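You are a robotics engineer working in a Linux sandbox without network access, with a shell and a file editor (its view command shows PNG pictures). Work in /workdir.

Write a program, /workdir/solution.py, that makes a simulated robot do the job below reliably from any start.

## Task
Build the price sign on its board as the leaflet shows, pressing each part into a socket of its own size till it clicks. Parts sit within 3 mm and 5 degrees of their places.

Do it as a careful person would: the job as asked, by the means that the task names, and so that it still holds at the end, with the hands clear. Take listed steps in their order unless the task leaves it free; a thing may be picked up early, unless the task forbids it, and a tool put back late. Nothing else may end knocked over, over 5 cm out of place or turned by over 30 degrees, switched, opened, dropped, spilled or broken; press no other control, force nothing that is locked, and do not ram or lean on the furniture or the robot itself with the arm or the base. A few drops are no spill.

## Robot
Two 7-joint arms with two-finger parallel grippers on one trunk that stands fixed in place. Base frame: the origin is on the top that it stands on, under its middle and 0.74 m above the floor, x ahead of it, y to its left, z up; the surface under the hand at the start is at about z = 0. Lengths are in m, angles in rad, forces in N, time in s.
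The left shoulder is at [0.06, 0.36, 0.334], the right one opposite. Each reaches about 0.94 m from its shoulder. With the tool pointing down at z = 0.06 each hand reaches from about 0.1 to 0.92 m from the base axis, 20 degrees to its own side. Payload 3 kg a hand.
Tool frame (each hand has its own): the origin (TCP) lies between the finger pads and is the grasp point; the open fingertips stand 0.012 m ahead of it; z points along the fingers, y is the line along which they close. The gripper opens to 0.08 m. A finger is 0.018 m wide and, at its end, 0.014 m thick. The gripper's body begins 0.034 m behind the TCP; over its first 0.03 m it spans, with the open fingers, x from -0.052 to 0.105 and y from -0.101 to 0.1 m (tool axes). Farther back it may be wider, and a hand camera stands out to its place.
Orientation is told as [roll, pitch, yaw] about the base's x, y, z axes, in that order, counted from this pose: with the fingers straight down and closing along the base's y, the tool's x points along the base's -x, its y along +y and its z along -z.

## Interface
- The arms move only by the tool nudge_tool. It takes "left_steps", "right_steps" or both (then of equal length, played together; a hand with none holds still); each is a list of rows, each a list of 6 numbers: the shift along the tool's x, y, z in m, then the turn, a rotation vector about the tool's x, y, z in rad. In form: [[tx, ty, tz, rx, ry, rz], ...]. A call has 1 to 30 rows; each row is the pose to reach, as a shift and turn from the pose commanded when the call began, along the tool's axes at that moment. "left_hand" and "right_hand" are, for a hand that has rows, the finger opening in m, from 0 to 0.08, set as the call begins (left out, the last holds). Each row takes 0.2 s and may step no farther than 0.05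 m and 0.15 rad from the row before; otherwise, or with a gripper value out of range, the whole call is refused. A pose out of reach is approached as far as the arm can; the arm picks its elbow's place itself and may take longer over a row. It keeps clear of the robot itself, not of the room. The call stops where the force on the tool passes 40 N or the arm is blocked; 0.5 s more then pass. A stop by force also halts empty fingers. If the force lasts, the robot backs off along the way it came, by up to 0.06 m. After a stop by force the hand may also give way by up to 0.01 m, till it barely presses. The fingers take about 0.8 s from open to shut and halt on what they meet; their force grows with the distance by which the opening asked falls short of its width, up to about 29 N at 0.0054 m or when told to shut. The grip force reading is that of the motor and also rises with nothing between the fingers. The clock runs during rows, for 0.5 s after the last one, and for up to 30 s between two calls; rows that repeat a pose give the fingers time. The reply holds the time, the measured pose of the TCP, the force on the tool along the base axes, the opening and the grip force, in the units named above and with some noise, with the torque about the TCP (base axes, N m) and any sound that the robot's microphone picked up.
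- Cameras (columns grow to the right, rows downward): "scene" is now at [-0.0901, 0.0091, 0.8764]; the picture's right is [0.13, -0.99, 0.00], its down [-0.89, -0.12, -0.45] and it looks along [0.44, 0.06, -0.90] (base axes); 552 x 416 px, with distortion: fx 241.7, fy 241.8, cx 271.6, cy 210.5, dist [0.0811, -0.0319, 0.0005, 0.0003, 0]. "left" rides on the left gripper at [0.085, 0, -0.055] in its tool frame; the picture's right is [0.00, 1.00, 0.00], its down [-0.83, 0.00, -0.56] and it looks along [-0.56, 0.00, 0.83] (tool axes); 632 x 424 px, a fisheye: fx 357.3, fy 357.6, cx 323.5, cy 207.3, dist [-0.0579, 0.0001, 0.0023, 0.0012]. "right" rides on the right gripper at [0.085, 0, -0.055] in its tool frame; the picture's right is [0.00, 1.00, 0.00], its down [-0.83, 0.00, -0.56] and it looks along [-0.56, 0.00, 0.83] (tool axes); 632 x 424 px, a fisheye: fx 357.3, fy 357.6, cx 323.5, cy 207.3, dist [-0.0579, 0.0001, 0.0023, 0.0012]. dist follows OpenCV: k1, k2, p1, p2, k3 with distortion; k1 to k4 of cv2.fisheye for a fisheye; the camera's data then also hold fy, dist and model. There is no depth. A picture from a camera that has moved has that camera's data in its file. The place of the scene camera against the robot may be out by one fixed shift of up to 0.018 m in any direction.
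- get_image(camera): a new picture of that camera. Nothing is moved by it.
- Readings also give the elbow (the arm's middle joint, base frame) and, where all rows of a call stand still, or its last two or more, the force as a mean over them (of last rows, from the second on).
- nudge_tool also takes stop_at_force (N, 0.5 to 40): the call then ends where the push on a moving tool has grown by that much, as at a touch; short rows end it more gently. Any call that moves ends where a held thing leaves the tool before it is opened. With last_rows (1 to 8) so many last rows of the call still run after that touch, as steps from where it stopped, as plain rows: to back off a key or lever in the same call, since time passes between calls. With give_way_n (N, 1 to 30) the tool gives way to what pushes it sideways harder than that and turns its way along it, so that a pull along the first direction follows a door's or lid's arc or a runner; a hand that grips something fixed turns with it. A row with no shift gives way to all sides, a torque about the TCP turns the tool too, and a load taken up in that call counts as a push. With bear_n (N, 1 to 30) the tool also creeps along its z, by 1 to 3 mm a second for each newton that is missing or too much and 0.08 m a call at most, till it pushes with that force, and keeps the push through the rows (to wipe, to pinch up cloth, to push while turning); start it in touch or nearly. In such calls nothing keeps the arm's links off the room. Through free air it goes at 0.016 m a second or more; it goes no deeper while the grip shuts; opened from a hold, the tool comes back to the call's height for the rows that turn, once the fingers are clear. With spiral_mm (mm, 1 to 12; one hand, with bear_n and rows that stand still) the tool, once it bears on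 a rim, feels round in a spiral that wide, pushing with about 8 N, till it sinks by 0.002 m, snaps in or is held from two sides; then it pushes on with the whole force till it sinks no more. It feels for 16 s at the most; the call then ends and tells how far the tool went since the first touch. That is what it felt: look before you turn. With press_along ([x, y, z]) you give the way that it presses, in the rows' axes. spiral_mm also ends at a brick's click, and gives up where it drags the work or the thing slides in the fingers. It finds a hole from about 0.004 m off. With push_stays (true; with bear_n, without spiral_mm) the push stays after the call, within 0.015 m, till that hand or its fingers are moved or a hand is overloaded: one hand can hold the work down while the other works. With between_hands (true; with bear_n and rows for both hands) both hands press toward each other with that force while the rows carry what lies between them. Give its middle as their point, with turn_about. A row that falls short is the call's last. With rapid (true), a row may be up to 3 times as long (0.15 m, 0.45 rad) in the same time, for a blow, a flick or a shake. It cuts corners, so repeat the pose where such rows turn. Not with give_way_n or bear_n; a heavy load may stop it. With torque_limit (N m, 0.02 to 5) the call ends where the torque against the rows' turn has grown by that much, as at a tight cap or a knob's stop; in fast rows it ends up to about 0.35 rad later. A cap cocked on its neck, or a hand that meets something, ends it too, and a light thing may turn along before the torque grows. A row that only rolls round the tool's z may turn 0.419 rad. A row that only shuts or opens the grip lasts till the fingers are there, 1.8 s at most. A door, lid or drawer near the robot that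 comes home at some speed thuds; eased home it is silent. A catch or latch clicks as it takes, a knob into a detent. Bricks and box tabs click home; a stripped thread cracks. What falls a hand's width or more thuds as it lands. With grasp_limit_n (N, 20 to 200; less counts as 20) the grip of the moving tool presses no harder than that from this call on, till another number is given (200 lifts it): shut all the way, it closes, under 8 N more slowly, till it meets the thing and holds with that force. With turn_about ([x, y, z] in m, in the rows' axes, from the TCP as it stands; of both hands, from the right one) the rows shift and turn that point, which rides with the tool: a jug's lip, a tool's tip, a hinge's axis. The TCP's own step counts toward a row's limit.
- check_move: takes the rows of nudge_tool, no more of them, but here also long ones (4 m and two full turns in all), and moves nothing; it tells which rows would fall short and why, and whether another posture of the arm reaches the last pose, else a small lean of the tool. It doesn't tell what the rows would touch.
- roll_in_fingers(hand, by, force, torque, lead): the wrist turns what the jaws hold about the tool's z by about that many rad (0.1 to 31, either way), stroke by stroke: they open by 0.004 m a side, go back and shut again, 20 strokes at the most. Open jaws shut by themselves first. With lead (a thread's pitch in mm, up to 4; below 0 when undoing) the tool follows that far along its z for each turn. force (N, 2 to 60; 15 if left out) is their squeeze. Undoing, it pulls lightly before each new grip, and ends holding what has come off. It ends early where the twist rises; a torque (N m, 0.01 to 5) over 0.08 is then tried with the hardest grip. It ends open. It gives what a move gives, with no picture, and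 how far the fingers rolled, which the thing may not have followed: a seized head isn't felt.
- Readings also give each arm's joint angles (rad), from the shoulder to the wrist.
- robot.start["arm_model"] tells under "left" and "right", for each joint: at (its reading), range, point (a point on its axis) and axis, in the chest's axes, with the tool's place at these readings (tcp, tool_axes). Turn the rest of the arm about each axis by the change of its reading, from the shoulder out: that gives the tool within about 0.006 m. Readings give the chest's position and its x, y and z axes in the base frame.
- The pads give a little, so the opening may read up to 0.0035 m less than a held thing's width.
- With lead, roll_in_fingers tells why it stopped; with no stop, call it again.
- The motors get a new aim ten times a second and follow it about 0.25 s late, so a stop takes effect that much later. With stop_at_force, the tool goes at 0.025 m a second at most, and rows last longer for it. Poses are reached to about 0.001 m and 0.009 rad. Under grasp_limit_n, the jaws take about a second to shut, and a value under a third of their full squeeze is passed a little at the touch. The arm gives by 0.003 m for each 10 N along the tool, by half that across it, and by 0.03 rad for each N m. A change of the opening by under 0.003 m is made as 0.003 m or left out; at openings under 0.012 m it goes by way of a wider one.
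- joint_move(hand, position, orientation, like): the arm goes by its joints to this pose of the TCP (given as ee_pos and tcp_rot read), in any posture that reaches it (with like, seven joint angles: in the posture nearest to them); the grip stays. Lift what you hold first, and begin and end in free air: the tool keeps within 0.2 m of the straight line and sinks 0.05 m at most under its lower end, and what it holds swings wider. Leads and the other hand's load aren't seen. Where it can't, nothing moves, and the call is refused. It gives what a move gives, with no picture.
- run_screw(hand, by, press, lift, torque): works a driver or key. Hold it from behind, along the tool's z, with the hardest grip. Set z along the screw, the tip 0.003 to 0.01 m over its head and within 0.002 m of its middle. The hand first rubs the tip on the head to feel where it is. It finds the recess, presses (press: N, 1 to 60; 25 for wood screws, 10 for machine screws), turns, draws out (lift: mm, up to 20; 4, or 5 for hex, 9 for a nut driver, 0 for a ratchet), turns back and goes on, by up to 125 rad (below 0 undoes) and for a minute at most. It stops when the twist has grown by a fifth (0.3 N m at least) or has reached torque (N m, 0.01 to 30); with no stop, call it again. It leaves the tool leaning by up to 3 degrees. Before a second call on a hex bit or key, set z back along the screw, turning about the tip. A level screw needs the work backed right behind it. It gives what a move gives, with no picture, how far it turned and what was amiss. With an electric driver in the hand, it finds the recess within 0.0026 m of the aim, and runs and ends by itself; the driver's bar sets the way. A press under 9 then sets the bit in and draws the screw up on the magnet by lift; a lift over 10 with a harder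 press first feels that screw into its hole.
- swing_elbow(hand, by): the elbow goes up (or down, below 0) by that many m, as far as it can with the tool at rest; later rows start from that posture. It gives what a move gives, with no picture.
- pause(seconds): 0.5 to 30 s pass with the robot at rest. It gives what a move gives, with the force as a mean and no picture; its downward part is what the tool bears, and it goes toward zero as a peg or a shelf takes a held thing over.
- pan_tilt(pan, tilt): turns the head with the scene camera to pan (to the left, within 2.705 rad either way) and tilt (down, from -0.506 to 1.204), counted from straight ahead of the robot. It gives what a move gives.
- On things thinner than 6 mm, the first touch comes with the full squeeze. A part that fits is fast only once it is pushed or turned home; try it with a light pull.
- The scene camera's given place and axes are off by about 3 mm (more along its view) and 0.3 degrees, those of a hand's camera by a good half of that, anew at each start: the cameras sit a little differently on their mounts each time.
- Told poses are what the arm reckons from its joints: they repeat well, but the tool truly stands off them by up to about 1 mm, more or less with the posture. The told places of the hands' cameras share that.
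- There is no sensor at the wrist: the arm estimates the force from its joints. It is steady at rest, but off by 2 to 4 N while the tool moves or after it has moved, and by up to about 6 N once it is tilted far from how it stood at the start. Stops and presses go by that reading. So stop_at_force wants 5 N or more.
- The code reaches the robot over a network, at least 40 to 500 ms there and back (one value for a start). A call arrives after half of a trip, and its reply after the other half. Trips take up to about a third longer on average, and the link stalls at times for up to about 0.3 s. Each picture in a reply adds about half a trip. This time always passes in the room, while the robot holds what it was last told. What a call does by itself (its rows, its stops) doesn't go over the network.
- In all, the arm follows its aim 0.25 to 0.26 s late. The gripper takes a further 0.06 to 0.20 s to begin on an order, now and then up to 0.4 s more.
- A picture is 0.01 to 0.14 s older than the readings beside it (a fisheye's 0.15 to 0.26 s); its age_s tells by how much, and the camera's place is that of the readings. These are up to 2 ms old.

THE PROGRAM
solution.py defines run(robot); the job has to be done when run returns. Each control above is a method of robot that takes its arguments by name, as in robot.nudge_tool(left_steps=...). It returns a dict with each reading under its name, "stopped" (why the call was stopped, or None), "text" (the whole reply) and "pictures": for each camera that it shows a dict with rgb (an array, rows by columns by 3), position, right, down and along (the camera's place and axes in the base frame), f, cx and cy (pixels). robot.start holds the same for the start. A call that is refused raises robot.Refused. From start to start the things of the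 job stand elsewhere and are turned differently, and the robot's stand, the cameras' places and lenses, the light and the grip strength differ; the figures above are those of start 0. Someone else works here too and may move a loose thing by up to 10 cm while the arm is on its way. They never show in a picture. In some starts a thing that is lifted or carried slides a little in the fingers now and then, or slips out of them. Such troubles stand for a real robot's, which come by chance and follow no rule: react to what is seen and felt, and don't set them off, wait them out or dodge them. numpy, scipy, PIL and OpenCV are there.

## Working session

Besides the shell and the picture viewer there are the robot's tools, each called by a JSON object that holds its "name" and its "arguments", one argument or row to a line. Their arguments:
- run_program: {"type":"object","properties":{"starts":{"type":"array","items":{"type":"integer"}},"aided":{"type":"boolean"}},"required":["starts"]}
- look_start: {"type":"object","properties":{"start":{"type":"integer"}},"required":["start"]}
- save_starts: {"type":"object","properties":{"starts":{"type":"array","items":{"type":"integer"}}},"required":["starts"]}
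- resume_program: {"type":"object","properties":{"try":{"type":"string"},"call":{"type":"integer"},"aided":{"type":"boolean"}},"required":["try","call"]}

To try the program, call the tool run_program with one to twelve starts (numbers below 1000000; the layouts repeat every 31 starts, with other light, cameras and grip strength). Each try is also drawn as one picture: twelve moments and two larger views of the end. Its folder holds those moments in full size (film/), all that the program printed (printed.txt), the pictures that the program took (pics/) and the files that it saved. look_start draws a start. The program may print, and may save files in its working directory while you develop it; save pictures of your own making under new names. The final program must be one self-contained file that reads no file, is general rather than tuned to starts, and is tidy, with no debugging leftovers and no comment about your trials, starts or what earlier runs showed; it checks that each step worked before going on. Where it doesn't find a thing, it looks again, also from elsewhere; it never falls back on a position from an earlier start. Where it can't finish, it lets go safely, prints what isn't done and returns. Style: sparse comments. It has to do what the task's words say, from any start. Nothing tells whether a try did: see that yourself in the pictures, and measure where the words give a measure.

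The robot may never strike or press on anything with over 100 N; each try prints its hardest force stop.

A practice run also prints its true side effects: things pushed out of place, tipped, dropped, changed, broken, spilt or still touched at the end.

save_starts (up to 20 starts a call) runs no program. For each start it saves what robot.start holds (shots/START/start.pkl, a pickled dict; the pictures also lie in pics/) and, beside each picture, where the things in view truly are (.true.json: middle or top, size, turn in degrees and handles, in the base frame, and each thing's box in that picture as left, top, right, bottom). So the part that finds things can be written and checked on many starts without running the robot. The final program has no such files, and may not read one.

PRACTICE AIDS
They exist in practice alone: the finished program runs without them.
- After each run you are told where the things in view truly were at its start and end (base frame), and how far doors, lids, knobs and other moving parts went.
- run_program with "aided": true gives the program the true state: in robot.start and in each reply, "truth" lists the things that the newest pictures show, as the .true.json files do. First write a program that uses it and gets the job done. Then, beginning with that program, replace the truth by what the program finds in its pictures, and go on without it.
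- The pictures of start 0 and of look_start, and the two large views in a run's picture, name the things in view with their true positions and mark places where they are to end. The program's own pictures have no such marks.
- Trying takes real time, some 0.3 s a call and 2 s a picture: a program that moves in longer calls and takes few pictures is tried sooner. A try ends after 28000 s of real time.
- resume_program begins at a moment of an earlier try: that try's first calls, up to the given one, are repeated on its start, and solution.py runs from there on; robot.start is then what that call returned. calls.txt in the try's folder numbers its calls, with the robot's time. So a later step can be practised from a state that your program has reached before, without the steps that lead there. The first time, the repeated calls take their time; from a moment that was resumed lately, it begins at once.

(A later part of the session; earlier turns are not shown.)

```bash
cd /workdir; wc -l src/*.py; ls dev; cat src/a_head.py src/b_shape.py src/c_cam.py src/d_things.py
```

```text
   73 src/a_head.py
   80 src/b_shape.py
  161 src/c_cam.py
  112 src/d_things.py
  213 src/d_vision.py
  157 src/d_world.py
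  113 src/e_arm.py
  137 src/f_plan.py
   96 src/f_plan2.py
  144 src/g_hand.py
  618 src/h_job.py
 1904 total
balls.py
board0.py
board1.py
build.sh
cache
common.py
debug.py
dims.py
dims2.py
driver_cases.pkl
e1.py
f0.txt
f1.txt
fake.py
fing.py
fing2.py
geo.py
hand0.py
kin0.py
kin1.py
lib0.py
logged.py
m0.png
m1.png
m2.png
m3.png
maps.py
mont.py
ortho.py
pics.py
probe1.py
probe10.py
probe2.py
probe3.py
probe4.py
probe5.py
probe6.py
probe7.py
probe8.py
probe9.py
pushes.py
r0.txt
r1.txt
regress.py
replay.py
show.py
src_v1
sub.py
survey_only.py
t.py
t1.py
t10.py
t11.py
t12.py
t13.py
t2.py
t3.py
t4.py
t5.py
t6.py
t7.py
t8.py
t9.py
"""Build the price sign: find the parts, turn them upright from hand to hand, press them home."""
import copy
import itertools
from collections import namedtuple

import cv2
import numpy as np
from scipy import ndimage
from scipy.spatial import ConvexHull
from scipy.spatial.distance import cdist
from scipy.spatial.transform import Rotation

MM = 0.001
UP = np.array([0.0, 0.0, 1.0])
DOWN = np.diag([-1.0, 1.0, -1.0])


def unit(v):
    v = np.asarray(v, float)
    return v / (np.linalg.norm(v, axis=-1, keepdims=True) + 1e-12)


def pose(p=(0, 0, 0), R=None):
    T = np.eye(4)
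    T[:3, 3] = p
    if R is not None:
        T[:3, :3] = R
    return T


def spin(axis, angle):
    return pose(R=Rotation.from_rotvec(np.eye(3)['xyz'.index(axis)] * angle).as_matrix())


def twist(v):
    return pose(v[:3], Rotation.from_rotvec(v[3:]).as_matrix())


def untwist(T):
    return np.r_[T[:3, 3], Rotation.from_matrix(T[:3, :3]).as_rotvec()]


def inv(T):
    return pose(-T[:3, :3].T @ T[:3, 3], T[:3, :3].T)


def apply(T, P):
    return np.asarray(P) @ T[:3, :3].T + T[:3, 3]


def shifted(T, v):
    return pose(v) @ T


def nudged(T, step):
    """A level pose moved by x, y and a turn on the spot."""
    return shifted(T, [step[0], step[1], 0]) @ spin('z', step[2])


def aimed(p, z, x):
    z = unit(z)
    x = unit(np.asarray(x, float) - z * np.dot(x, z))
    return pose(p, np.c_[x, np.cross(z, x), z])


def turned(A, B):
    return np.arccos(np.clip(((A[:3, :3] * B[:3, :3]).sum() - 1) / 2, -1, 1))


def apart(A, B):
    return np.linalg.norm(A[:3, 3] - B[:3, 3])


# ---------------------------------------------------------------- shapes

class Solid:
    """A convex piece of one colour."""

    def __init__(self, corners, colour):
        self.V, self.colour = np.array(corners, float), colour
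        planes = np.unique(ConvexHull(self.V).equations.round(7) + 0.0, axis=0)
        self.N, self.d = planes[:, :3], planes[:, 3]

    def moved(self, T):
        other = copy.copy(self)
        other.V, other.N = apply(T, self.V), self.N @ T[:3, :3].T
        other.d = self.d - other.N @ T[:3, 3]
        return other

    def edges(self):
        on = abs(self.V @ self.N.T + self.d) < 1e-6
        for i, j in itertools.combinations(range(len(self.V)), 2):
            faces = np.flatnonzero(on[i] & on[j])
            if len(faces) == 2:
                yield self.V[i], self.V[j], self.N[faces[0]], self.N[faces[1]]

    def depth(self, eye, rays):
        """Distance along each ray to the solid, infinite for a miss."""
        slope = rays @ self.N.T
        t = -(self.N @ eye + self.d) / np.where(slope == 0, 1e-12, slope)
        near, far = np.where(slope < 0, t, 0).max(1), np.where(slope >= 0, t, np.inf).min(1)
        return np.where(near < far, near, np.inf)


def box(x, y, z, colour):
    """Sizes in mm; a single number is a length about zero."""
    spans = [(-s / 2, s / 2) if np.isscalar(s) else s for s in (x, y, z)]
    return Solid(np.array(list(itertools.product(*spans))) * MM, colour)


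def prism(outline, axis, span, colour):
    """An outline in the two other axes, drawn out along this one. Sizes in mm."""
    return Solid(np.array([np.insert(np.array(p, float), 'xyz'.index(axis), h) for p in outline for h in span]) * MM, colour)


class Shape:
    """Solids with points strung along their edges."""

    def __init__(self, solids, step=1.5 * MM, above=-1.0):
        self.solids, rows, colours = solids, [], []
        for s in solids:
            for a, b, n1, n2 in s.edges():
                n = int(np.linalg.norm(b - a) / step)
                if min(a[2], b[2]) > above and s.colour in SIGNAL:
                    rows += [np.r_[a + (b - a) * (i + 1) / (n + 1), unit(b - a), n1, n2] for i in range(n)]
                    colours += [s.colour] * n
        self.P, self.along, self.n1, self.n2 = np.split(np.array(rows), 4, axis=1)
        self.colour, self.V = np.array(colours), np.vstack([s.V for s in solids])

    def at(self, T):
        return [s.moved(T) for s in self.solids]

    def surface(self, count):
        """Points spread over the outside, with their normals and colours."""
        hulls = [(s, ConvexHull(s.V)) for s in self.solids]
        corners, normals, colours = map(np.array, zip(*[(s.V[face], plane[:3], s.colour) for s, hull in hulls
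                                                        for face, plane in zip(hull.simplices, hull.equations)]))
        area = np.linalg.norm(np.cross(corners[:, 1] - corners[:, 0], corners[:, 2] - corners[:, 0]), axis=1)
        face = np.searchsorted(np.cumsum(area) / area.sum(), (np.arange(count) + 0.5) / count)
        P = np.einsum('ni,nij->nj', np.random.default_rng(0).dirichlet(np.ones(3), count), corners[face])
        bare = np.all([((P + 0.1 * MM * normals[face]) @ s.N.T + s.d).max(1) > 0 for s in self.solids], axis=0)
        return P[bare], normals[face][bare], colours[face][bare]

    def joined(self, placed):
        """This shape with the coloured edges of others, each at its pose."""
        whole = copy.copy(self)
        for shape, T in placed:
            keep = shape.colour != 'black'
            whole.solids = whole.solids + shape.at(T)
            whole.P, whole.colour = np.vstack([whole.P, apply(T, shape.P[keep][::2])]), np.r_[whole.colour, shape.colour[keep][::2]]
            for name in ('along', 'n1', 'n2'):
                setattr(whole, name, np.vstack([getattr(whole, name), getattr(shape, name)[keep][::2] @ T[:3, :3].T]))
        return whole
# ---------------------------------------------------------------- pictures

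class View:
    """A picture with its camera. Colours are taken relative to the table's."""

    def __init__(self, pic, T=None, solids=(), balls=()):
        self.pic, self.rgb = pic, np.asarray(pic['rgb'], np.float32)
        self.size = np.array(self.rgb.shape[1::-1])
        self.T = aimed(pic['position'], pic['along'], pic['right']) if T is None else T
        self.solids, self.balls, self.cache = list(solids), balls, {}
        r, g, b = np.log(cv2.blur(self.rgb, (3, 3))[::4, ::4].reshape(-1, 3).T + 4)
        table = (b - r > 0.14) & (b - r < 0.6) & (abs(g - (r + b) / 2) < 0.12) & (b > 4)
        tint = np.exp(np.median([r[table], g[table], b[table]], axis=1)) if table.mean() > 0.03 else (90, 108, 126)
        self.tinted = self.rgb / np.float32(tint)
        self.even = self.tinted / np.maximum(cv2.blur(self.tinted.mean(2), (61, 61)), 0.4)[..., None]

    @property
    def eye(self):
        return self.T[:3, 3]

    def project(self, P):
        q = (np.asarray(P) - self.eye) @ self.T[:3, :3]
        c, k = self.pic, self.pic['dist']
        if c['model'] == 'fisheye':
            r = np.hypot(q[..., 0], q[..., 1]) + 1e-12
            t = np.minimum(np.arctan2(r, q[..., 2]), 1.5)
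            g = t * np.polyval([k[3], k[2], k[1], k[0], 1], t * t) / r
            x, y = q[..., 0] * g, q[..., 1] * g
        else:
            x, y = (q[..., i] / np.maximum(q[..., 2], 1e-3) for i in (0, 1))
            r2 = np.minimum(x * x + y * y, 2.5)
            g = np.polyval([k[4], k[1], k[0], 1], r2)
            x, y = x * g + 2 * k[2] * x * y + k[3] * (r2 + 2 * x * x), y * g + k[2] * (r2 + 2 * y * y) + 2 * k[3] * x * y
        return np.stack([c['f'] * x + c['cx'], c['fy'] * y + c['cy']], -1)

    def rays(self, uv):
        c = self.pic
        K = np.array([[c['f'], 0, c['cx']], [0, c['fy'], c['cy']], [0, 0, 1]])
        undo = cv2.fisheye.undistortPoints if c['model'] == 'fisheye' else cv2.undistortPoints
        xy = undo(np.array(uv, float).reshape(-1, 1, 2), K, np.array(c['dist'], float))[:, 0]
        return unit(np.c_[xy, np.ones(len(xy))]) @ self.T[:3, :3].T

    def ground(self, uv, z=0.0):
        d = self.rays(uv)
        return self.eye + d * ((z - self.eye[2]) / np.minimum(d[:, 2], -1e-3))[:, None]

    def holds(self, uv, margin=2):
        return ((uv > margin) & (uv < self.size - 1 - margin)).all(-1)

    def shows(self, P, solids=()):
        """Which of these points lie in the picture, hidden neither by the robot nor by these solids."""
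        far, rays = np.linalg.norm(P - self.eye, axis=1), unit(P - self.eye)
        free = self.holds(self.project(P), 6) & (rays @ self.T[:3, 2] > 0.56)
        for ball in self.balls:
            along = np.clip(rays @ (ball[:3] - self.eye), 0, far)
            free &= np.linalg.norm(self.eye + rays * along[:, None] - ball[:3], axis=1) > ball[3]
        free[free] = first_hit(self.solids + list(solids), self.eye, rays[free])[0] > far[free]
        return free

    def signal(self, colour):
        """A picture that is high on things of this colour."""
        if colour not in self.cache:
            source = chroma(self.tinted) if colour == 'blue' else self.even
            self.cache[colour] = cv2.GaussianBlur(source @ np.float32(SIGNAL[colour]), (0, 0), 0.7)
        return self.cache[colour]


SIGNAL = {'red': (0.8, -0.8, 0), 'green': (-0.8, 1.6, -0.8), 'yellow': (0.2, 0.7, -1), 'blue': (-1, -2.5, 3.5),
          'black': (-0.2, -0.5, -0.8), 'white': (0.3, 0.3, 0.3), 'pad': (-0.2, -0.5, -0.8)}


def chroma(picture):
    return picture / (picture.sum(-1, keepdims=True) + 0.2)


def sample(img, uv):
    return ndimage.map_coordinates(img, [uv[..., 1], uv[..., 0]], order=1, mode='nearest')


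def first_hit(solids, eye, rays):
    """The distance along each ray to the nearest solid, and its colour."""
    depth, colour = np.full(len(rays), 9.0), np.full(len(rays), '', 'U6')
    for s in solids:
        corners = unit(s.V - eye)
        axis = corners.mean(0)
        cone = (corners @ axis).min()
        near = np.flatnonzero((rays @ axis >= cone) | (cone <= 0))
        if len(near):
            d = s.depth(eye, rays[near])
            colour[near[d < depth[near]]] = s.colour
            depth[near] = np.minimum(depth[near], d)
    return depth, colour


def outline(view, shape, T, others=()):
    """Edge points where the shape is seen against another colour, their outward normals and signals."""
    eye = apply(inv(T), view.eye)
    look = unit(shape.P - eye)
    keep = (look * shape.n1).sum(1) * (look * shape.n2).sum(1) < 0
    keep &= view.holds(view.project(apply(T, shape.P)), 4) & (abs((look * shape.along).sum(1)) < 0.97)
    P, colour = shape.P[keep], shape.colour[keep]
    out = unit(np.cross(look[keep], shape.along[keep]))
    out *= np.sign((out * (shape.n1 + shape.n2)[keep]).sum(1))[:, None]
    far = np.linalg.norm(P - eye, axis=1)
    solids = shape.solids + [s.moved(inv(T)) for s in others]
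    depth, inner = first_hit(solids, eye, unit(P - 0.03 * MM * out - eye))
    behind, outer = first_hit(solids, eye, unit(P + out * far[:, None] / 250 - eye))
    ok = (depth > far - MM) & (inner == colour) & (outer != colour)
    ok &= ~np.isin(outer, ('hand', 'pad', 'metal')) | (behind > far + 5 * MM)
    ok &= ~((colour == 'black') & np.isin(outer, ('pad', 'board')))
    P, out, colour, outer = P[ok], out[ok], colour[ok], outer[ok]
    uv = view.project(apply(T, P))
    along = unit(view.project(apply(T, P + 0.1 * MM * shape.along[keep][ok])) - uv)
    normal = along[:, ::-1] * [1, -1]
    normal *= np.sign((normal * (view.project(apply(T, P + 0.1 * MM * out)) - uv)).sum(1))[:, None]
    flip = (colour == 'black') & np.isin(outer, ('red', 'green', 'yellow'))
    normal[flip] *= -1
    return P, normal, np.where(flip, outer, colour)


def find_edges(view, uv, normal, colour, reach):
    """Offset along each normal of the nearest strong fall in that colour's signal, and its steepness."""
    s = np.arange(-reach - 1.5, reach + 1.6, 0.5)
    profile = np.zeros((len(uv), len(s)))
    for c in set(colour):
        m = colour == c
        profile[m] = sample(view.signal(c), uv[m, None] + s[:, None] * normal[m, None])
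    fall, s = (profile[:, :-4] - profile[:, 4:]) / 2, s[2:-2]
    peak = (fall[:, 1:-1] >= fall[:, :-2]) & (fall[:, 1:-1] >= fall[:, 2:])
    score = fall[:, 1:-1] * peak * np.exp(-0.5 * (s[1:-1] / reach) ** 2)
    i, k = np.arange(len(uv)), score.argmax(1) + 1
    a, b, c = fall[i, k - 1], fall[i, k], fall[i, k + 1]
    return s[k] + 0.25 * np.clip((a - c) / np.minimum(a - 2 * b + c, -1e-9), -1, 1), np.where(score.max(1) > 0, b, 0)


Fit = namedtuple('Fit', 'T score count spread')


def fit(view, shape, T, sigma, others=(), reaches=(8, 5, 3, 2, 2), frame=None):
    """Pull the shape's outline onto the picture's edges. Sigma limits the six motions about the frame's axes."""
    frame = T if frame is None else frame
    sigma, x, local = np.maximum(sigma, 1e-7), np.zeros(6), inv(frame) @ T
    for reach in reaches:
        P, normal, colour = outline(view, shape, T, others)
        if len(P) < 12:
            return Fit(T, 0.0, len(P), sigma)
        uv = view.project(apply(T, P))
        offset, steep = find_edges(view, uv, normal, colour, reach)
        J = np.stack([((view.project(apply(frame @ twist(x + e) @ local, P)) - uv) * normal).sum(1) / 1e-5
                      for e in np.eye(6) * 1e-5], 1)
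        trust, step = np.clip(steep / 0.04, 0, 1) ** 2, np.zeros(6)
        for scale in (reach, reach / 2, reach / 3, reach / 4):
            w = trust / (1 + ((offset - J @ step) / scale) ** 2) ** 2
            H = J.T @ (J * w[:, None]) + np.diag(sigma ** -2.0)
            step = np.linalg.solve(H, J.T @ (w * offset) - x / sigma ** 2)
        x = x + step
        T = frame @ twist(x) @ local
    score = np.mean(trust * np.exp(-0.5 * (offset - J @ step) ** 2))
    return Fit(T, score, len(P), np.sqrt(np.diag(np.linalg.inv(H))))




# ---------------------------------------------------------------- the job's things
# A part's frame: origin under its black foot, x along its length, z up as it sits in its socket.

LYING, UPRIGHT, UPTURNED = range(3)
FOOT, RIM, BOARD = 6 * MM, 24 * MM, np.array([240, 195]) * MM


class Kind:
    def __init__(self, name, colour, size, foot, sockets, solids, waist=None):
        self.name, self.colour = name, colour
        self.length, self.width, self.height = np.array(size) * MM
        self.foot, self.finned = np.array(foot) * MM, waist is not None
        self.waist = waist * MM if self.finned else self.width
        self.shape = Shape([box(*foot, (0, 6), 'black')] + solids, MM)
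        self.cloud = self.shape.surface(1600)
        self.sockets = [pose([x * MM, y * MM, -FOOT]) @ spin('z', np.radians(a)) for x, y, a in sockets]
        self.middle = np.array([0, 0, self.height / 2])
        self.turns = [spin('z', a) for a in np.arange(0, 6, np.pi / 2 if size[0] == size[1] else np.pi)]
        lean = np.arctan2(self.width - self.waist, 2 * (self.height - 8.5 * MM))
        self.rests = [self.resting(spin('x', a)) for a in (np.pi / 2 + lean, 0, np.pi)[:2 if lean else 3]]
        self.blunt = len(self.shape.V) == 8 * len(self.shape.solids)

    def resting(self, T):
        """The same attitude, with the part on the ground and the middle of its main piece over the origin."""
        x, y, _ = apply(T, max(self.shape.solids, key=lambda s: np.ptp(s.V[:, 2])).V).mean(0)
        return shifted(T, [-x, -y, -apply(T, self.shape.V)[:, 2].min()])

    def attitude(self, T):
        return int(np.argmax([max(rest[2, :3] @ (T @ turn)[2, :3] for turn in self.turns) for rest in self.rests]))

    def put(self, T):
        """The pose at rest on the table that is nearest to this one."""
        rest = self.rests[self.attitude(T)]
        T = max((T @ turn for turn in self.turns), key=lambda S: rest[2, :3] @ S[2, :3])
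        return aimed(apply(T, inv(rest)[:3, 3]) * [1, 1, 0], UP, T[:3, 0]) @ rest

    def like(self, T, other):
        """Of the poses that look the same as T, the one nearest to the other."""
        return min((T @ turn for turn in self.turns), key=lambda S: turned(S, other))


def bar(name, colour, length, width, sockets):
    a, b = length / 2, width / 2
    head = prism([(a, 0), (a - b, b), (b - a, b), (-a, 0), (b - a, -b), (a - b, -b)], 'z', (6, 18), colour)
    return Kind(name, colour, (length, width, 18), (length - width - 2, width - 3), sockets, [head])


def digit(x, y, across, up):
    return ([(x, y + k * up, 0) for k in (-1, 0, 1)],
            [(x + i * across / 2, y + j * up / 2, 90) for i in (-1, 1) for j in (-1, 1)])


LARGE, SMALL = digit(-66, -14, 54, 68), digit(42, -29, 44, 54)
FIN = prism([(-38, 8.5), (-38, 30), (-28, 42), (28, 42), (38, 30), (38, 8.5)], 'y', (-2, 2), 'black')
# In the leaflet's order; sockets in mm and degrees from the board's middle.
KINDS = [bar('short red bar', 'red', 50, 14, LARGE[0]),
         bar('long red bar', 'red', 64, 14, LARGE[1]),
         bar('short green bar', 'green', 40, 12, SMALL[0]),
         bar('long green bar', 'green', 50, 12, SMALL[1]),
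         Kind('blue driver', 'blue', (44, 18, 20), (36, 14), [(101, -27, 90)],
              [box(44, 18, (6, 18), 'blue'), box(32, 14, (18, 20), 'metal')]),
         Kind('yellow dot', 'yellow', (14, 14, 18), (10, 10), [(-8, -82, 0)], [box(14, 14, (6, 18), 'yellow')]),
         Kind('visor', 'black', (76, 16, 42), (68, 12), [(-66, 84, 0), (42, 55, 0)],
              [box(76, 16, (6, 8.5), 'black'), FIN], waist=4)]


def rim_walls(kind, socket):
    for turn, (a, b) in zip(range(4), itertools.cycle([kind.foot / MM / 2 + 0.3, kind.foot[::-1] / MM / 2 + 0.3])):
        wall = prism([(a, 0), (a + 2, 0), (a + 2, 6), (a + 1.2, 6), (a, 4.8)], 'y', (-b - 2, b + 2), 'white')
        yield wall.moved(socket @ spin('z', turn * np.pi / 2))


# The board's frame lies at the top of its rims.
PLATE = box(*BOARD / MM, (-24, -6), 'board')
HANDLE = KINDS[3].sockets[1]
RIMS = [wall for kind in KINDS for socket in kind.sockets for wall in rim_walls(kind, socket)]

OCTAGON = np.array([(np.cos(a), np.sin(a)) for a in (np.arange(8) + 0.5) * np.pi / 4]) / np.cos(np.pi / 8)
MAST = [prism(OCTAGON * 51, 'z', (0, 66), 'hand'), box((-110, 74), 56, (84, 108), 'hand'),
        prism(OCTAGON * 17, 'z', (0, 900), 'hand').moved(pose([0, 0, 0.1]) @ spin('y', -0.24))]
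CIRCLE = np.array([(np.cos(a), np.sin(a)) for a in np.arange(16) * np.pi / 8])
# Each arm's foot with its flange, and above it the room that the robot keeps its hands out of.
ARM_FEET = [solid.moved(pose([0.06, 0.36 * s, 0])) for s in (-1, 1) for solid in (
    prism(CIRCLE * 76, 'z', (0, 80), 'hand'), prism([(-150, -75), (15, -94), (40, -65), (40, 65), (15, 94), (-150, 75)], 'z', (0, 20), 'hand'),
    prism(CIRCLE * 93 - [0, 5 * s], 'z', (48, 130), 'hand'))]
# The leaflet's frame lies in the middle of its lower edge, x pointing to its back.
STAND = [(-2, 0), (146, 266), (195, 266), (195, 0)]
SURROUNDS = [box((208, 900), 4000, (0, 2000), 'white'), box(1600, (720, 2000), (0, 100), 'white'),
             box(1600, (-2000, -720), (0, 100), 'white')]
UNSEEN = [box((330, 900), 4000, (0, 280), 'white'), box((-50, 900), 4000, (0, 120), 'white'),
          box((745, 900), 4000, (0, 2000), 'white')]

LENS = aimed([0.085, 0, -0.055], [-0.085, 0, 0.125], [0, 1, 0])
PAD_OUTLINE = np.array([(-9.25, -4.6), (10.0, -4.6), (9.85, 9.27), (-8, 9.27)])
OPEN_PADS = Shape([prism(PAD_OUTLINE * k, 'y', (s * a, s * b), colour) for s in (-1, 1)
                   for k, a, b, colour in ((1, 42.45, 48.65, 'pad'), (1.01, 39.95, 42.95, 'hand'))], 0.7 * MM)
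PALM = [prism([(-24, -34), (24, -34), (32, -55), (32, -100), (-32, -100), (-32, -55)], 'y', (-101, 101), 'hand'),
        box((-52, -32), 28, (-66, -46), 'pad')]
STALK = [prism([(92, -38), (106, -59), (84, -74), (70, -53)], 'y', (-16, 16), 'pad'),
         prism([(30, -92), (30, -80), (76, -58), (80, -70)], 'y', (-7, 7), 'pad')]


def fingers(opening):
    out = []
    for s in (-1, 1):
        for yz, x, colour in (([(0, -4.6), (8.7, -4.6), (8.7, 12), (0, 12)], 9, 'pad'),
                              ([(8.7, -4.6), (15, -4.6), (13.5, 12), (8.7, 12)], 9, 'hand'),
                              ([(6, -4.6), (15, -4.6), (26, -22), (26, -34), (10, -34)], 10.5, 'hand')):
            out.append(prism([(s * (opening / MM / 2 + y), z) for y, z in yz], 'x', (-x, x), colour))
    return out
```

```bash
cd /workdir; cat src/d_vision.py src/d_world.py
```

```text
# ---------------------------------------------------------------- finding things

Part = namedtuple('Part', 'kind T score')
FAINT = 2.2


def middle(part):
    return apply(part.T, part.kind.middle)


def distance(a, b):
    return np.linalg.norm((a - b)[:2])


def disc(n):
    return cv2.getStructuringElement(cv2.MORPH_ELLIPSE, (n, n))


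def chart(low, high, step, z):
    x, y = (np.arange(a, b, step) for a, b in zip(low, high))
    return np.stack(np.broadcast_arrays(x[:, None], y, z), -1)


def overhead(view, P, solids=()):
    """The picture laid onto a grid of points, and where it shows them."""
    uv = np.float32(view.project(P))
    coarse = P[2::5, 2::5]
    shown = cv2.erode(np.uint8(view.shows(coarse.reshape(-1, 3), solids).reshape(coarse.shape[:2])), np.ones((3, 3)))
    return (cv2.remap(view.tinted, uv[..., 0], uv[..., 1], cv2.INTER_LINEAR),
            cv2.resize(shown, P.shape[1::-1], interpolation=cv2.INTER_NEAREST) > 0)


def mosaic(views, P):
    """Each point's colour from the view that sees it most steeply."""
    picture, best = np.ones(P.shape, np.float32), np.zeros(P.shape[:2])
    for view in views:
        colours, shown = overhead(view, P, MAST)
        steep = shown * unit(view.eye - P)[..., 2]
        picture[steep > best], best = colours[steep > best], np.maximum(best, steep)
    return picture, best > 0


def match(picture, P, pattern, radius, angle):
    """At each place, the picture's mean in a turned pattern's first area less that in its second, if it has one."""
    step = P[1, 0, 0] - P[0, 0, 0]
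    n = int(radius / step)
    G = apply(spin('z', -angle), chart([-n * step] * 2, [(n + 0.5) * step] * 2, step, 0.0))
    weights = sum(sign * area / area.sum() for sign, area in zip((1, -1), pattern(G)))
    picture = cv2.copyMakeBorder(np.float32(picture), n, n, n, n, cv2.BORDER_REPLICATE)
    return cv2.matchTemplate(picture, np.float32(weights), cv2.TM_CCORR)


def peak(score, P, angle):
    return score.max(), pose(P[np.unravel_index(score.argmax(), score.shape)]) @ spin('z', angle)


def beyond(P, size):
    return (abs(P[..., :2]) - np.asarray(size) / 2).max(-1)


def board_guesses(views, P):
    """Poses at which a dark plate with pale rims is seen, the best first."""
    picture, _ = mosaic(views, P)
    dark = np.clip(0.62 - cv2.erode(picture[..., 2], disc(5)), -0.2, 0.2)
    light = np.log(cv2.GaussianBlur(picture.max(2), (0, 0), 0.8) + 0.1)
    ridges = np.clip(light - cv2.blur(light, (7, 7)), -0.2, 0.4)

    def plate(G):
        out = beyond(G, BOARD)
        return (out < 0) * (1 + 2 * (out > -0.015)), (out > 0.004) & (out < 0.02)

    def rims(G):
        off = np.min([abs(beyond(apply(inv(S), G), kind.foot) - 1.3 * MM) for kind in KINDS for S in kind.sockets], axis=0)
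        return off < 2 * MM, (off > 2 * MM) & (off < 8 * MM)

    found = [peak(match(dark, P, plate, 0.18, a) + match(ridges, P, rims, 0.18, a), P, a) for a in np.arange(0, 6.28, 0.05)]
    return [T for _, T in sorted(found, key=lambda f: -f[0])]


def paper(views, P):
    """How much each point looks like paper rather than the blue table, and where any view shows it."""
    picture, shown = mosaic(views, P)
    pale = np.clip(np.log((picture[..., 0] + 0.05) / (picture[..., 2] + 0.05)) / 0.2, 0, 1)
    return pale * (picture[..., 0] > 0.45) * (chroma(picture).max(2) < 0.42) * shown, shown


def find_leaflet(views, P, board):
    """The middle of the lower edge of the leaflet that stands behind the board, after its score."""
    def edge(G):
        strip = beyond(G - [0.008, 0, 0], (0.016, 0.432)) < 0
        return strip, ~strip & (beyond(G, (0.032, 0.52)) < 0)

    pale, near = paper(views, P)[0], (abs(P[..., 1] - board[1, 3]) < 0.35) & (P[..., 0] > board[0, 3])
    return max((peak(match(pale, P, edge, 0.27, a) * near, P, a) for a in np.arange(-0.3, 0.3, 0.012)), key=lambda f: f[0])


def find_stands(views, leaflet):
    """Solids for the leaflet and for whatever else stands in line with it."""
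    G = chart([0.002, -0.9], [0.021, 0.9], 2 * MM, 0.0)
    pale, shown = paper(views, apply(leaflet, G))
    table = ndimage.median_filter(paper(views, apply(leaflet, G - [0.06, 0, 0]))[0].mean(0), 75)
    y = G[0, :, 1]
    taken = (pale.mean(0) > 0.5 + 0.45 * table) | ~shown.all(0) | (abs(y) > 0.64) | (abs(y) < 0.21)
    taken = ndimage.binary_closing(ndimage.binary_opening(taken, np.ones(12)), np.ones(25))
    return [prism(STAND, 'y', (y[run][0] / MM - 4, y[run][-1] / MM + 4), 'paper').moved(leaflet)
            for run, in ndimage.find_objects(ndimage.label(taken)[0])]


def morph(mask, operation, size):
    return cv2.morphologyEx(np.uint8(mask), operation, disc(size)) > 0


def colour_masks(picture, gain=1.0):
    """Where each colour is seen; a gain lets fainter ones pass."""
    r, g, b = np.moveaxis(chroma(gain * picture + (1 - gain) * picture.mean(2, keepdims=True)), -1, 0)
    return {'red': (r > 0.46) & (g < 0.255), 'yellow': (b < 0.17) & (g > 0.28) & (r > 0.39),
            'green': (g > 0.385) & (r < 0.33), 'blue': (b - r > 0.04 * gain) & (b - g > 0.035 * gain)}


def patches(picture):
    """For each colour, where it is plain to see and the faint pixels that join those."""
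    plain, faint = colour_masks(picture), colour_masks(picture, FAINT)
    return {c: ndimage.binary_propagation(m, np.ones((3, 3)), morph(m | faint[c], cv2.MORPH_CLOSE, 1 if c == 'blue' else 5))
            for c, m in plain.items()}


def convex(mask):
    out = np.zeros(mask.shape, np.uint8)
    for border in cv2.findContours(np.uint8(mask), cv2.RETR_EXTERNAL, cv2.CHAIN_APPROX_SIMPLE)[0]:
        cv2.fillConvexPoly(out, cv2.convexHull(border), 1)
    return out > 0


class Blobs:
    """What stands out from the table in one view, on a chart with a pixel for each millimetre."""

    def __init__(self, view, centre, radius, solids):
        self.view, self.P = view, chart(centre[:2] - radius - 0.06, centre[:2] + radius + 0.06, MM, 0.009)
        picture, self.shown = overhead(view, self.P, solids)
        picture = cv2.GaussianBlur(picture, (0, 0), 0.8)
        self.masks = patches(picture)
        self.bodies = {c: convex(morph(m, cv2.MORPH_CLOSE, 9 if c == 'blue' else 1)) for c, m in self.masks.items()}
        around = cv2.morphologyEx(cv2.medianBlur(np.minimum(picture[..., 2], 1.2), 5), cv2.MORPH_CLOSE, np.ones((65, 65)))
        self.masks['black'] = (picture[..., 2] < 0.58 * around) & ~np.any(list(self.masks.values()), axis=0)
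        self.bodies['black'] = self.masks['black'] & self.shown & ~np.any(list(self.bodies.values()), axis=0)
        self.near = np.linalg.norm(self.P[..., :2] - centre[:2], axis=2) < radius

    def __iter__(self):
        """Each blob's colour and points."""
        for colour, mask in self.bodies.items():
            n, labels, _, middles = cv2.connectedComponentsWithStats(np.uint8(morph(mask, cv2.MORPH_OPEN, 15 if colour == 'black' else 5)))
            for i in range(1, n):
                own = labels == i
                if self.near[int(middles[i, 1]), int(middles[i, 0])] and own.sum() > 70 and self.shown[own].mean() > 0.3:
                    yield colour, self.P[own]

    def overlap(self, kind, T):
        """How well the part's own colours cover what is seen about it."""
        P = self.P[::2, ::2]
        reach = (np.linalg.norm(P[..., :2] - apply(T, kind.middle)[:2], axis=2) < kind.length / 2 + 0.03) & self.shown[::2, ::2]
        colours = first_hit(kind.shape.at(T), self.view.eye, unit(P[reach] - self.view.eye))[1]
        main, black = (self.masks[c][::2, ::2][reach] for c in (kind.colour, 'black'))
        agree = (black & (colours == 'black')) | (main & (colours == kind.colour)) | (~main & (colours == 'metal'))
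        close = cdist(P[reach], P[reach][colours != '']).min(1, initial=1) < 6 * MM
        return agree.sum() / (((main & close) | (colours != '')).sum() + 1)

    def centred(self, kind, T, points):
        """The pose, shifted so that the part's colour is seen where these points are."""
        V = np.vstack([s.V for s in kind.shape.solids if s.colour == kind.colour])
        for _ in range(2):
            seen = self.view.ground(self.view.project(apply(T, V)), points[0, 2])
            m = cv2.moments(cv2.convexHull(np.float32(seen[:, :2] / MM)))
            T = shifted(T, [*(points.mean(0)[:2] - np.array([m['m10'], m['m01']]) / m['m00'] * MM), 0])
        return T

    def identify(self, colour, points, known):
        """The part that explains a blob best; it may be one of the known."""
        spread, axes = np.linalg.eigh(np.cov(points[:, :2].T))
        start = pose([*points.mean(0)[:2], 0]) @ spin('z', np.arctan2(axes[1, 1], axes[0, 1]))
        pixel = np.linalg.norm(points.mean(0) - self.view.eye) / self.view.pic['f']
        reaches = np.maximum(np.array([4, 2.5, 1.5]) * MM / pixel, 2)
        guesses = [(p.kind, settle(self.view, p.kind, p.kind.put(p.T), reaches)) for p in known
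                   if p.kind.colour == colour and distance(middle(p), points.mean(0)) < 0.03]
        for kind in KINDS:
            if kind.colour != colour or abs(np.sqrt(12 * spread[1]) - kind.length) > 0.025:
                continue
            turns = np.arange(0, 6.2, np.pi / 6 if len(kind.turns) == 4 else np.pi)
            for rest in kind.rests:
                for turn in turns if rest is kind.rests[0] else turns[:len(turns) // len(kind.turns)]:
                    T = self.centred(kind, start @ spin('z', turn) @ rest, points)
                    guesses.append((kind, settle(self.view, kind, T, reaches)))
        guesses = [(kind, settle(self.view, kind, f.T, (3, 2))) for kind, f in sorted(guesses, key=lambda g: -g[1].score)[:4]]
        return max((Part(kind, f.T, f.score * self.overlap(kind, f.T)) for kind, f in guesses), key=lambda p: p.score, default=None)


def settle(view, kind, T, reaches):
    """Fit a part that rests on a level surface."""
    return fit(view, kind.shape, T, [4 * MM, 4 * MM, 0, 0, 0, 0.15], view.solids, reaches, pose(apply(T, kind.middle)))


def locate(view, kind, T, hand, sigma, others=()):
    """Fit a part in a hand's fingers, where it may have slid or swung."""
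    others = view.solids + list(others)
    best = fit(view, kind.shape, T, sigma, others, frame=hand)
    if best.score < 0.75:
        for x, z, swing in itertools.product((0, -0.005, 0.005), (0, -0.004, 0.004), (0, -0.25, 0.25)):
            start = hand @ twist([x, 0, z, 0, swing, 0]) @ inv(hand) @ T
            f = fit(view, kind.shape, start, sigma * np.array([2, 1, 2, 1, 3, 1]), others, (12, 8, 5, 3, 2, 2), hand)
            if f.score > best.score + 0.05 and f.count > 0.5 * best.count:
                best = f
    return best


# ---------------------------------------------------------------- what is known of the table

class Bench:
    def __init__(self):
        self.board, self.leaflet, self.stands = None, None, []
        self.loose, self.strays, self.seated = [], [], []
        self.rims = Shape(RIMS, 2 * MM, above=-3 * MM)
        self.shape = self.rims

    def seat(self, kind, socket):
        self.seated.append((kind, socket))
        self.shape = self.rims.joined([(k.shape, S) for k, S in self.seated])

    def free_sockets(self, kind):
        return [S for S in kind.sockets if not any(S is other for _, other in self.seated)]

    def on_board(self, p, margin=0.0):
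        return beyond(apply(inv(self.board), p), BOARD) < margin

    def furniture(self):
        if self.leaflet is None:
            return MAST + ARM_FEET + UNSEEN
        return MAST + ARM_FEET + self.stands + [s.moved(pose(self.leaflet[:3, 3])) for s in SURROUNDS]

    def things(self, without=None):
        out = self.furniture() + self.strays + [s for p in self.loose if p is not without for s in p.kind.shape.at(p.T)]
        if self.leaflet is not None:
            out += [PLATE.moved(self.board)] + [s for k, S in self.seated for s in k.shape.at(self.board @ S)[1:]]
            out += [box(*k.foot / MM + 5, (0, 6), 'white').moved(self.board @ S) for k in KINDS for S in k.sockets]
        return out

    def clutter(self, without=None, give=0.0):
        return Clutter(self.things(without), give=give)

    def low_things(self, without=None):
        return Clutter([s for s in self.things(without) if s.V[:, 2].min() < 0.02], floor=-1.0)

    def airspace(self):
        """The clutter for long moves, which pass over all low things, known or not."""
        out = [s for s in self.things() if s.V[:, 2].max() > 0.04] + [box(4000, 4000, (0, 28), 'white')]
        return Clutter(out + ([] if self.leaflet is None else [box(*BOARD / MM, (-24, 14), 'white').moved(self.board)]))

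    def fit_board(self, view, T, others=(), slack=4 * MM, reaches=(10, 6, 4, 2, 2)):
        return fit(view, self.shape, T, [slack, slack, slack / 2, slack * 2, slack * 2, slack * 8], view.solids + list(others), reaches)

    def find_board(self, views, P):
        """Search these views for the board; tells whether it was found."""
        best = Fit(None, 0.6, 0, None)
        for guess in board_guesses(views, P)[:3]:
            for view in sorted(views, key=lambda v: distance(v.eye, guess[:3, 3]))[:3]:
                for T in (guess, guess @ spin('z', np.pi)):
                    f = self.fit_board(view, T, reaches=(6, 4, 3, 2, 2))
                    best = f if f.score > best.score and f.count > 250 else best
        if best.T is not None:
            self.board = aimed([*best.T[:2, 3], RIM], UP, best.T[:3, 0])
        return best.T is not None

    def note(self, view, centre, radius):
        """Bring the list of loose parts up to date about this point. Returns those seen."""
        hidden = MAST + self.stands + [box(*BOARD / MM + 2, (-24, 0), 'white').moved(self.board)]
        blobs = Blobs(view, centre, radius, hidden)
        close = np.linalg.norm(view.eye - centre) < 0.33
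        found = [(colour, points, blobs.identify(colour, points, self.loose)) for colour, points in blobs]
        seen = [p for _, _, p in found if p is not None and p.score > 0.35 and self.is_ours(middle(p))]

        def in_sight(P):
            return distance(P.mean(0), centre) < radius - 0.01 and view.shows(P, hidden).all()

        def gone(old):
            there = any(c == old.kind.colour and distance(P.mean(0), middle(old)) < 0.02 for c, P, _ in found)
            return not there and in_sight(apply(old.T, old.kind.shape.V))

        self.loose = [old for old in self.loose if not gone(old)]
        for new in seen:
            self.add(new, 0.25 * close)
        if view.eye[2] > 0.2:
            odd = [P for colour, P, p in found if len(P) > (400 if colour == 'black' else 100)]
            self.strays = [s for s in self.strays if not in_sight(s.V * [1, 1, 0])] + [heap(P) for P in odd]
        self.strays = [s for s in self.strays if all(distance(s.V.mean(0), middle(p)) > p.kind.length / 2 + 0.015 for p in self.loose)]
        return seen

    def find_askew(self, view, kind):
        """A part of this kind that no known thing accounts for, such as one that fell on the board, or None."""
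        known = [s for k, S in self.seated for s in k.shape.at(self.board @ S)] + [PLATE.moved(self.board)]
        known += [s for p in self.loose if p.score > 0.5 for s in p.kind.shape.at(p.T)]
        centre = view.ground([view.size / 2])[0, :2]
        P = chart(centre - 0.19, centre + 0.19, 1.5 * MM, 0.03)
        picture, shown = overhead(view, P, MAST + self.stands)
        seen = (picture.max(2) < 0.6 if kind.finned else colour_masks(picture)[kind.colour]) & shown
        rims = [s.moved(self.board) for s in RIMS] if kind.finned else []
        own = np.zeros_like(seen)
        own[seen] = np.isin(first_hit(known + rims, view.eye, unit(P[seen] - view.eye))[1], [kind.colour] + ['board'] * kind.finned)
        odd = seen & (cv2.dilate(np.uint8(own), disc(1 if kind.finned else 5)) == 0)
        size = (kind.length - 0.004, kind.height if kind.finned else kind.waist - 0.002)

        def footprint(G):
            return [beyond(G, size) < 0]

        found = []
        for angle in np.arange(0, np.pi, 0.1):
            covered, new = (match(mask, P, footprint, kind.length * 0.6, angle) for mask in (seen, odd))
            found.append(peak((covered + new) * (covered > 0.8) * (new > (0.08 if kind.finned else 0.3)), P, angle))
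        score, T = max(found, key=lambda f: f[0])
        if score == 0 or not self.is_ours(T[:3, 3]):
            return None
        return self.lay(view, kind, T, known + [s.moved(self.board) for s in RIMS])

    @staticmethod
    def lay(view, kind, seen, below):
        """The part whose top is seen at this pose, as it would rest on the solids below it."""
        along, T = np.linspace(-0.45, 0.45, 15) * kind.length, seen
        for _ in range(2):
            grid = apply(T, [(x, y, 0) for x in along for y in (-0.004, 0, 0.004)]) * [1, 1, 0]
            ground = np.maximum(9 - first_hit(below, grid.mean(0) + 9 * UP, unit(grid - grid.mean(0) - 9 * UP))[0], 0).reshape(-1, 3).max(1)
            slope = min(np.linspace(-0.8, 0.8, 33), key=lambda k: (ground - k * along).max() + 0.001 * abs(k))
            base = (ground - slope * along).max()
            top = view.ground(view.project(seen[:3, 3]), base + 0.7 * kind.width)[0]
            T = pose([*top[:2], base], seen[:3, :3])
        guesses = [T @ spin('y', -np.arctan(slope)) @ spin('z', half) @ kind.rests[LYING] for half in (0, np.pi)]
        if kind.finned:
            return Part(kind, guesses[0], 0.0)
        sigma = [3 * MM, 3 * MM, 3 * MM, 0.3, 0.15, 0.1]
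        fits = [fit(view, kind.shape, G, sigma, view.solids + below, frame=pose(apply(G, kind.middle), seen[:3, :3])) for G in guesses]
        best = max(fits, key=lambda f: f.score)
        return Part(kind, best.T if best.score > 0.5 else guesses[0], 0.0)

    def behind(self, eye, P):
        """The share of these points that an eye sees against the dark board."""
        return np.isfinite(box(*BOARD / MM + 20, (-24, 12), 'board').moved(self.board).depth(eye, unit(P - eye))).mean()

    def is_ours(self, p, margin=0.0):
        return abs(p[1] - self.leaflet[1, 3]) < 0.57 - margin and p[0] < self.leaflet[0, 3] + 0.25

    def add(self, new, bonus=1.0):
        reach = max(0.02, 0.45 * new.kind.length * new.kind.finned)
        same = [old for old in self.loose if distance(middle(old), middle(new)) < (reach if old.kind.colour == new.kind.colour else 0.01)]
        if all(new.score + bonus >= old.score for old in same):
            self.forget(*same)
            self.loose.append(new)

    def forget(self, *parts):
        self.loose = [old for old in self.loose if not any(old is p for p in parts)]

    def stock(self, kind):
        """The likeliest loose parts of a kind, as many as are still wanted."""
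        return sorted((p for p in self.loose if p.kind is kind), key=lambda p: -p.score)[:len(self.free_sockets(kind))]

    def lacks(self, kind):
        return len(self.stock(kind)) < len(self.free_sockets(kind))


def heap(points):
    """A low box about points that show something unknown."""
    corners = cv2.boxPoints(cv2.minAreaRect(np.float32(points[:, :2] / MM)))
    return prism(corners.round(1).astype(float), 'z', (0, 30), 'white')
```

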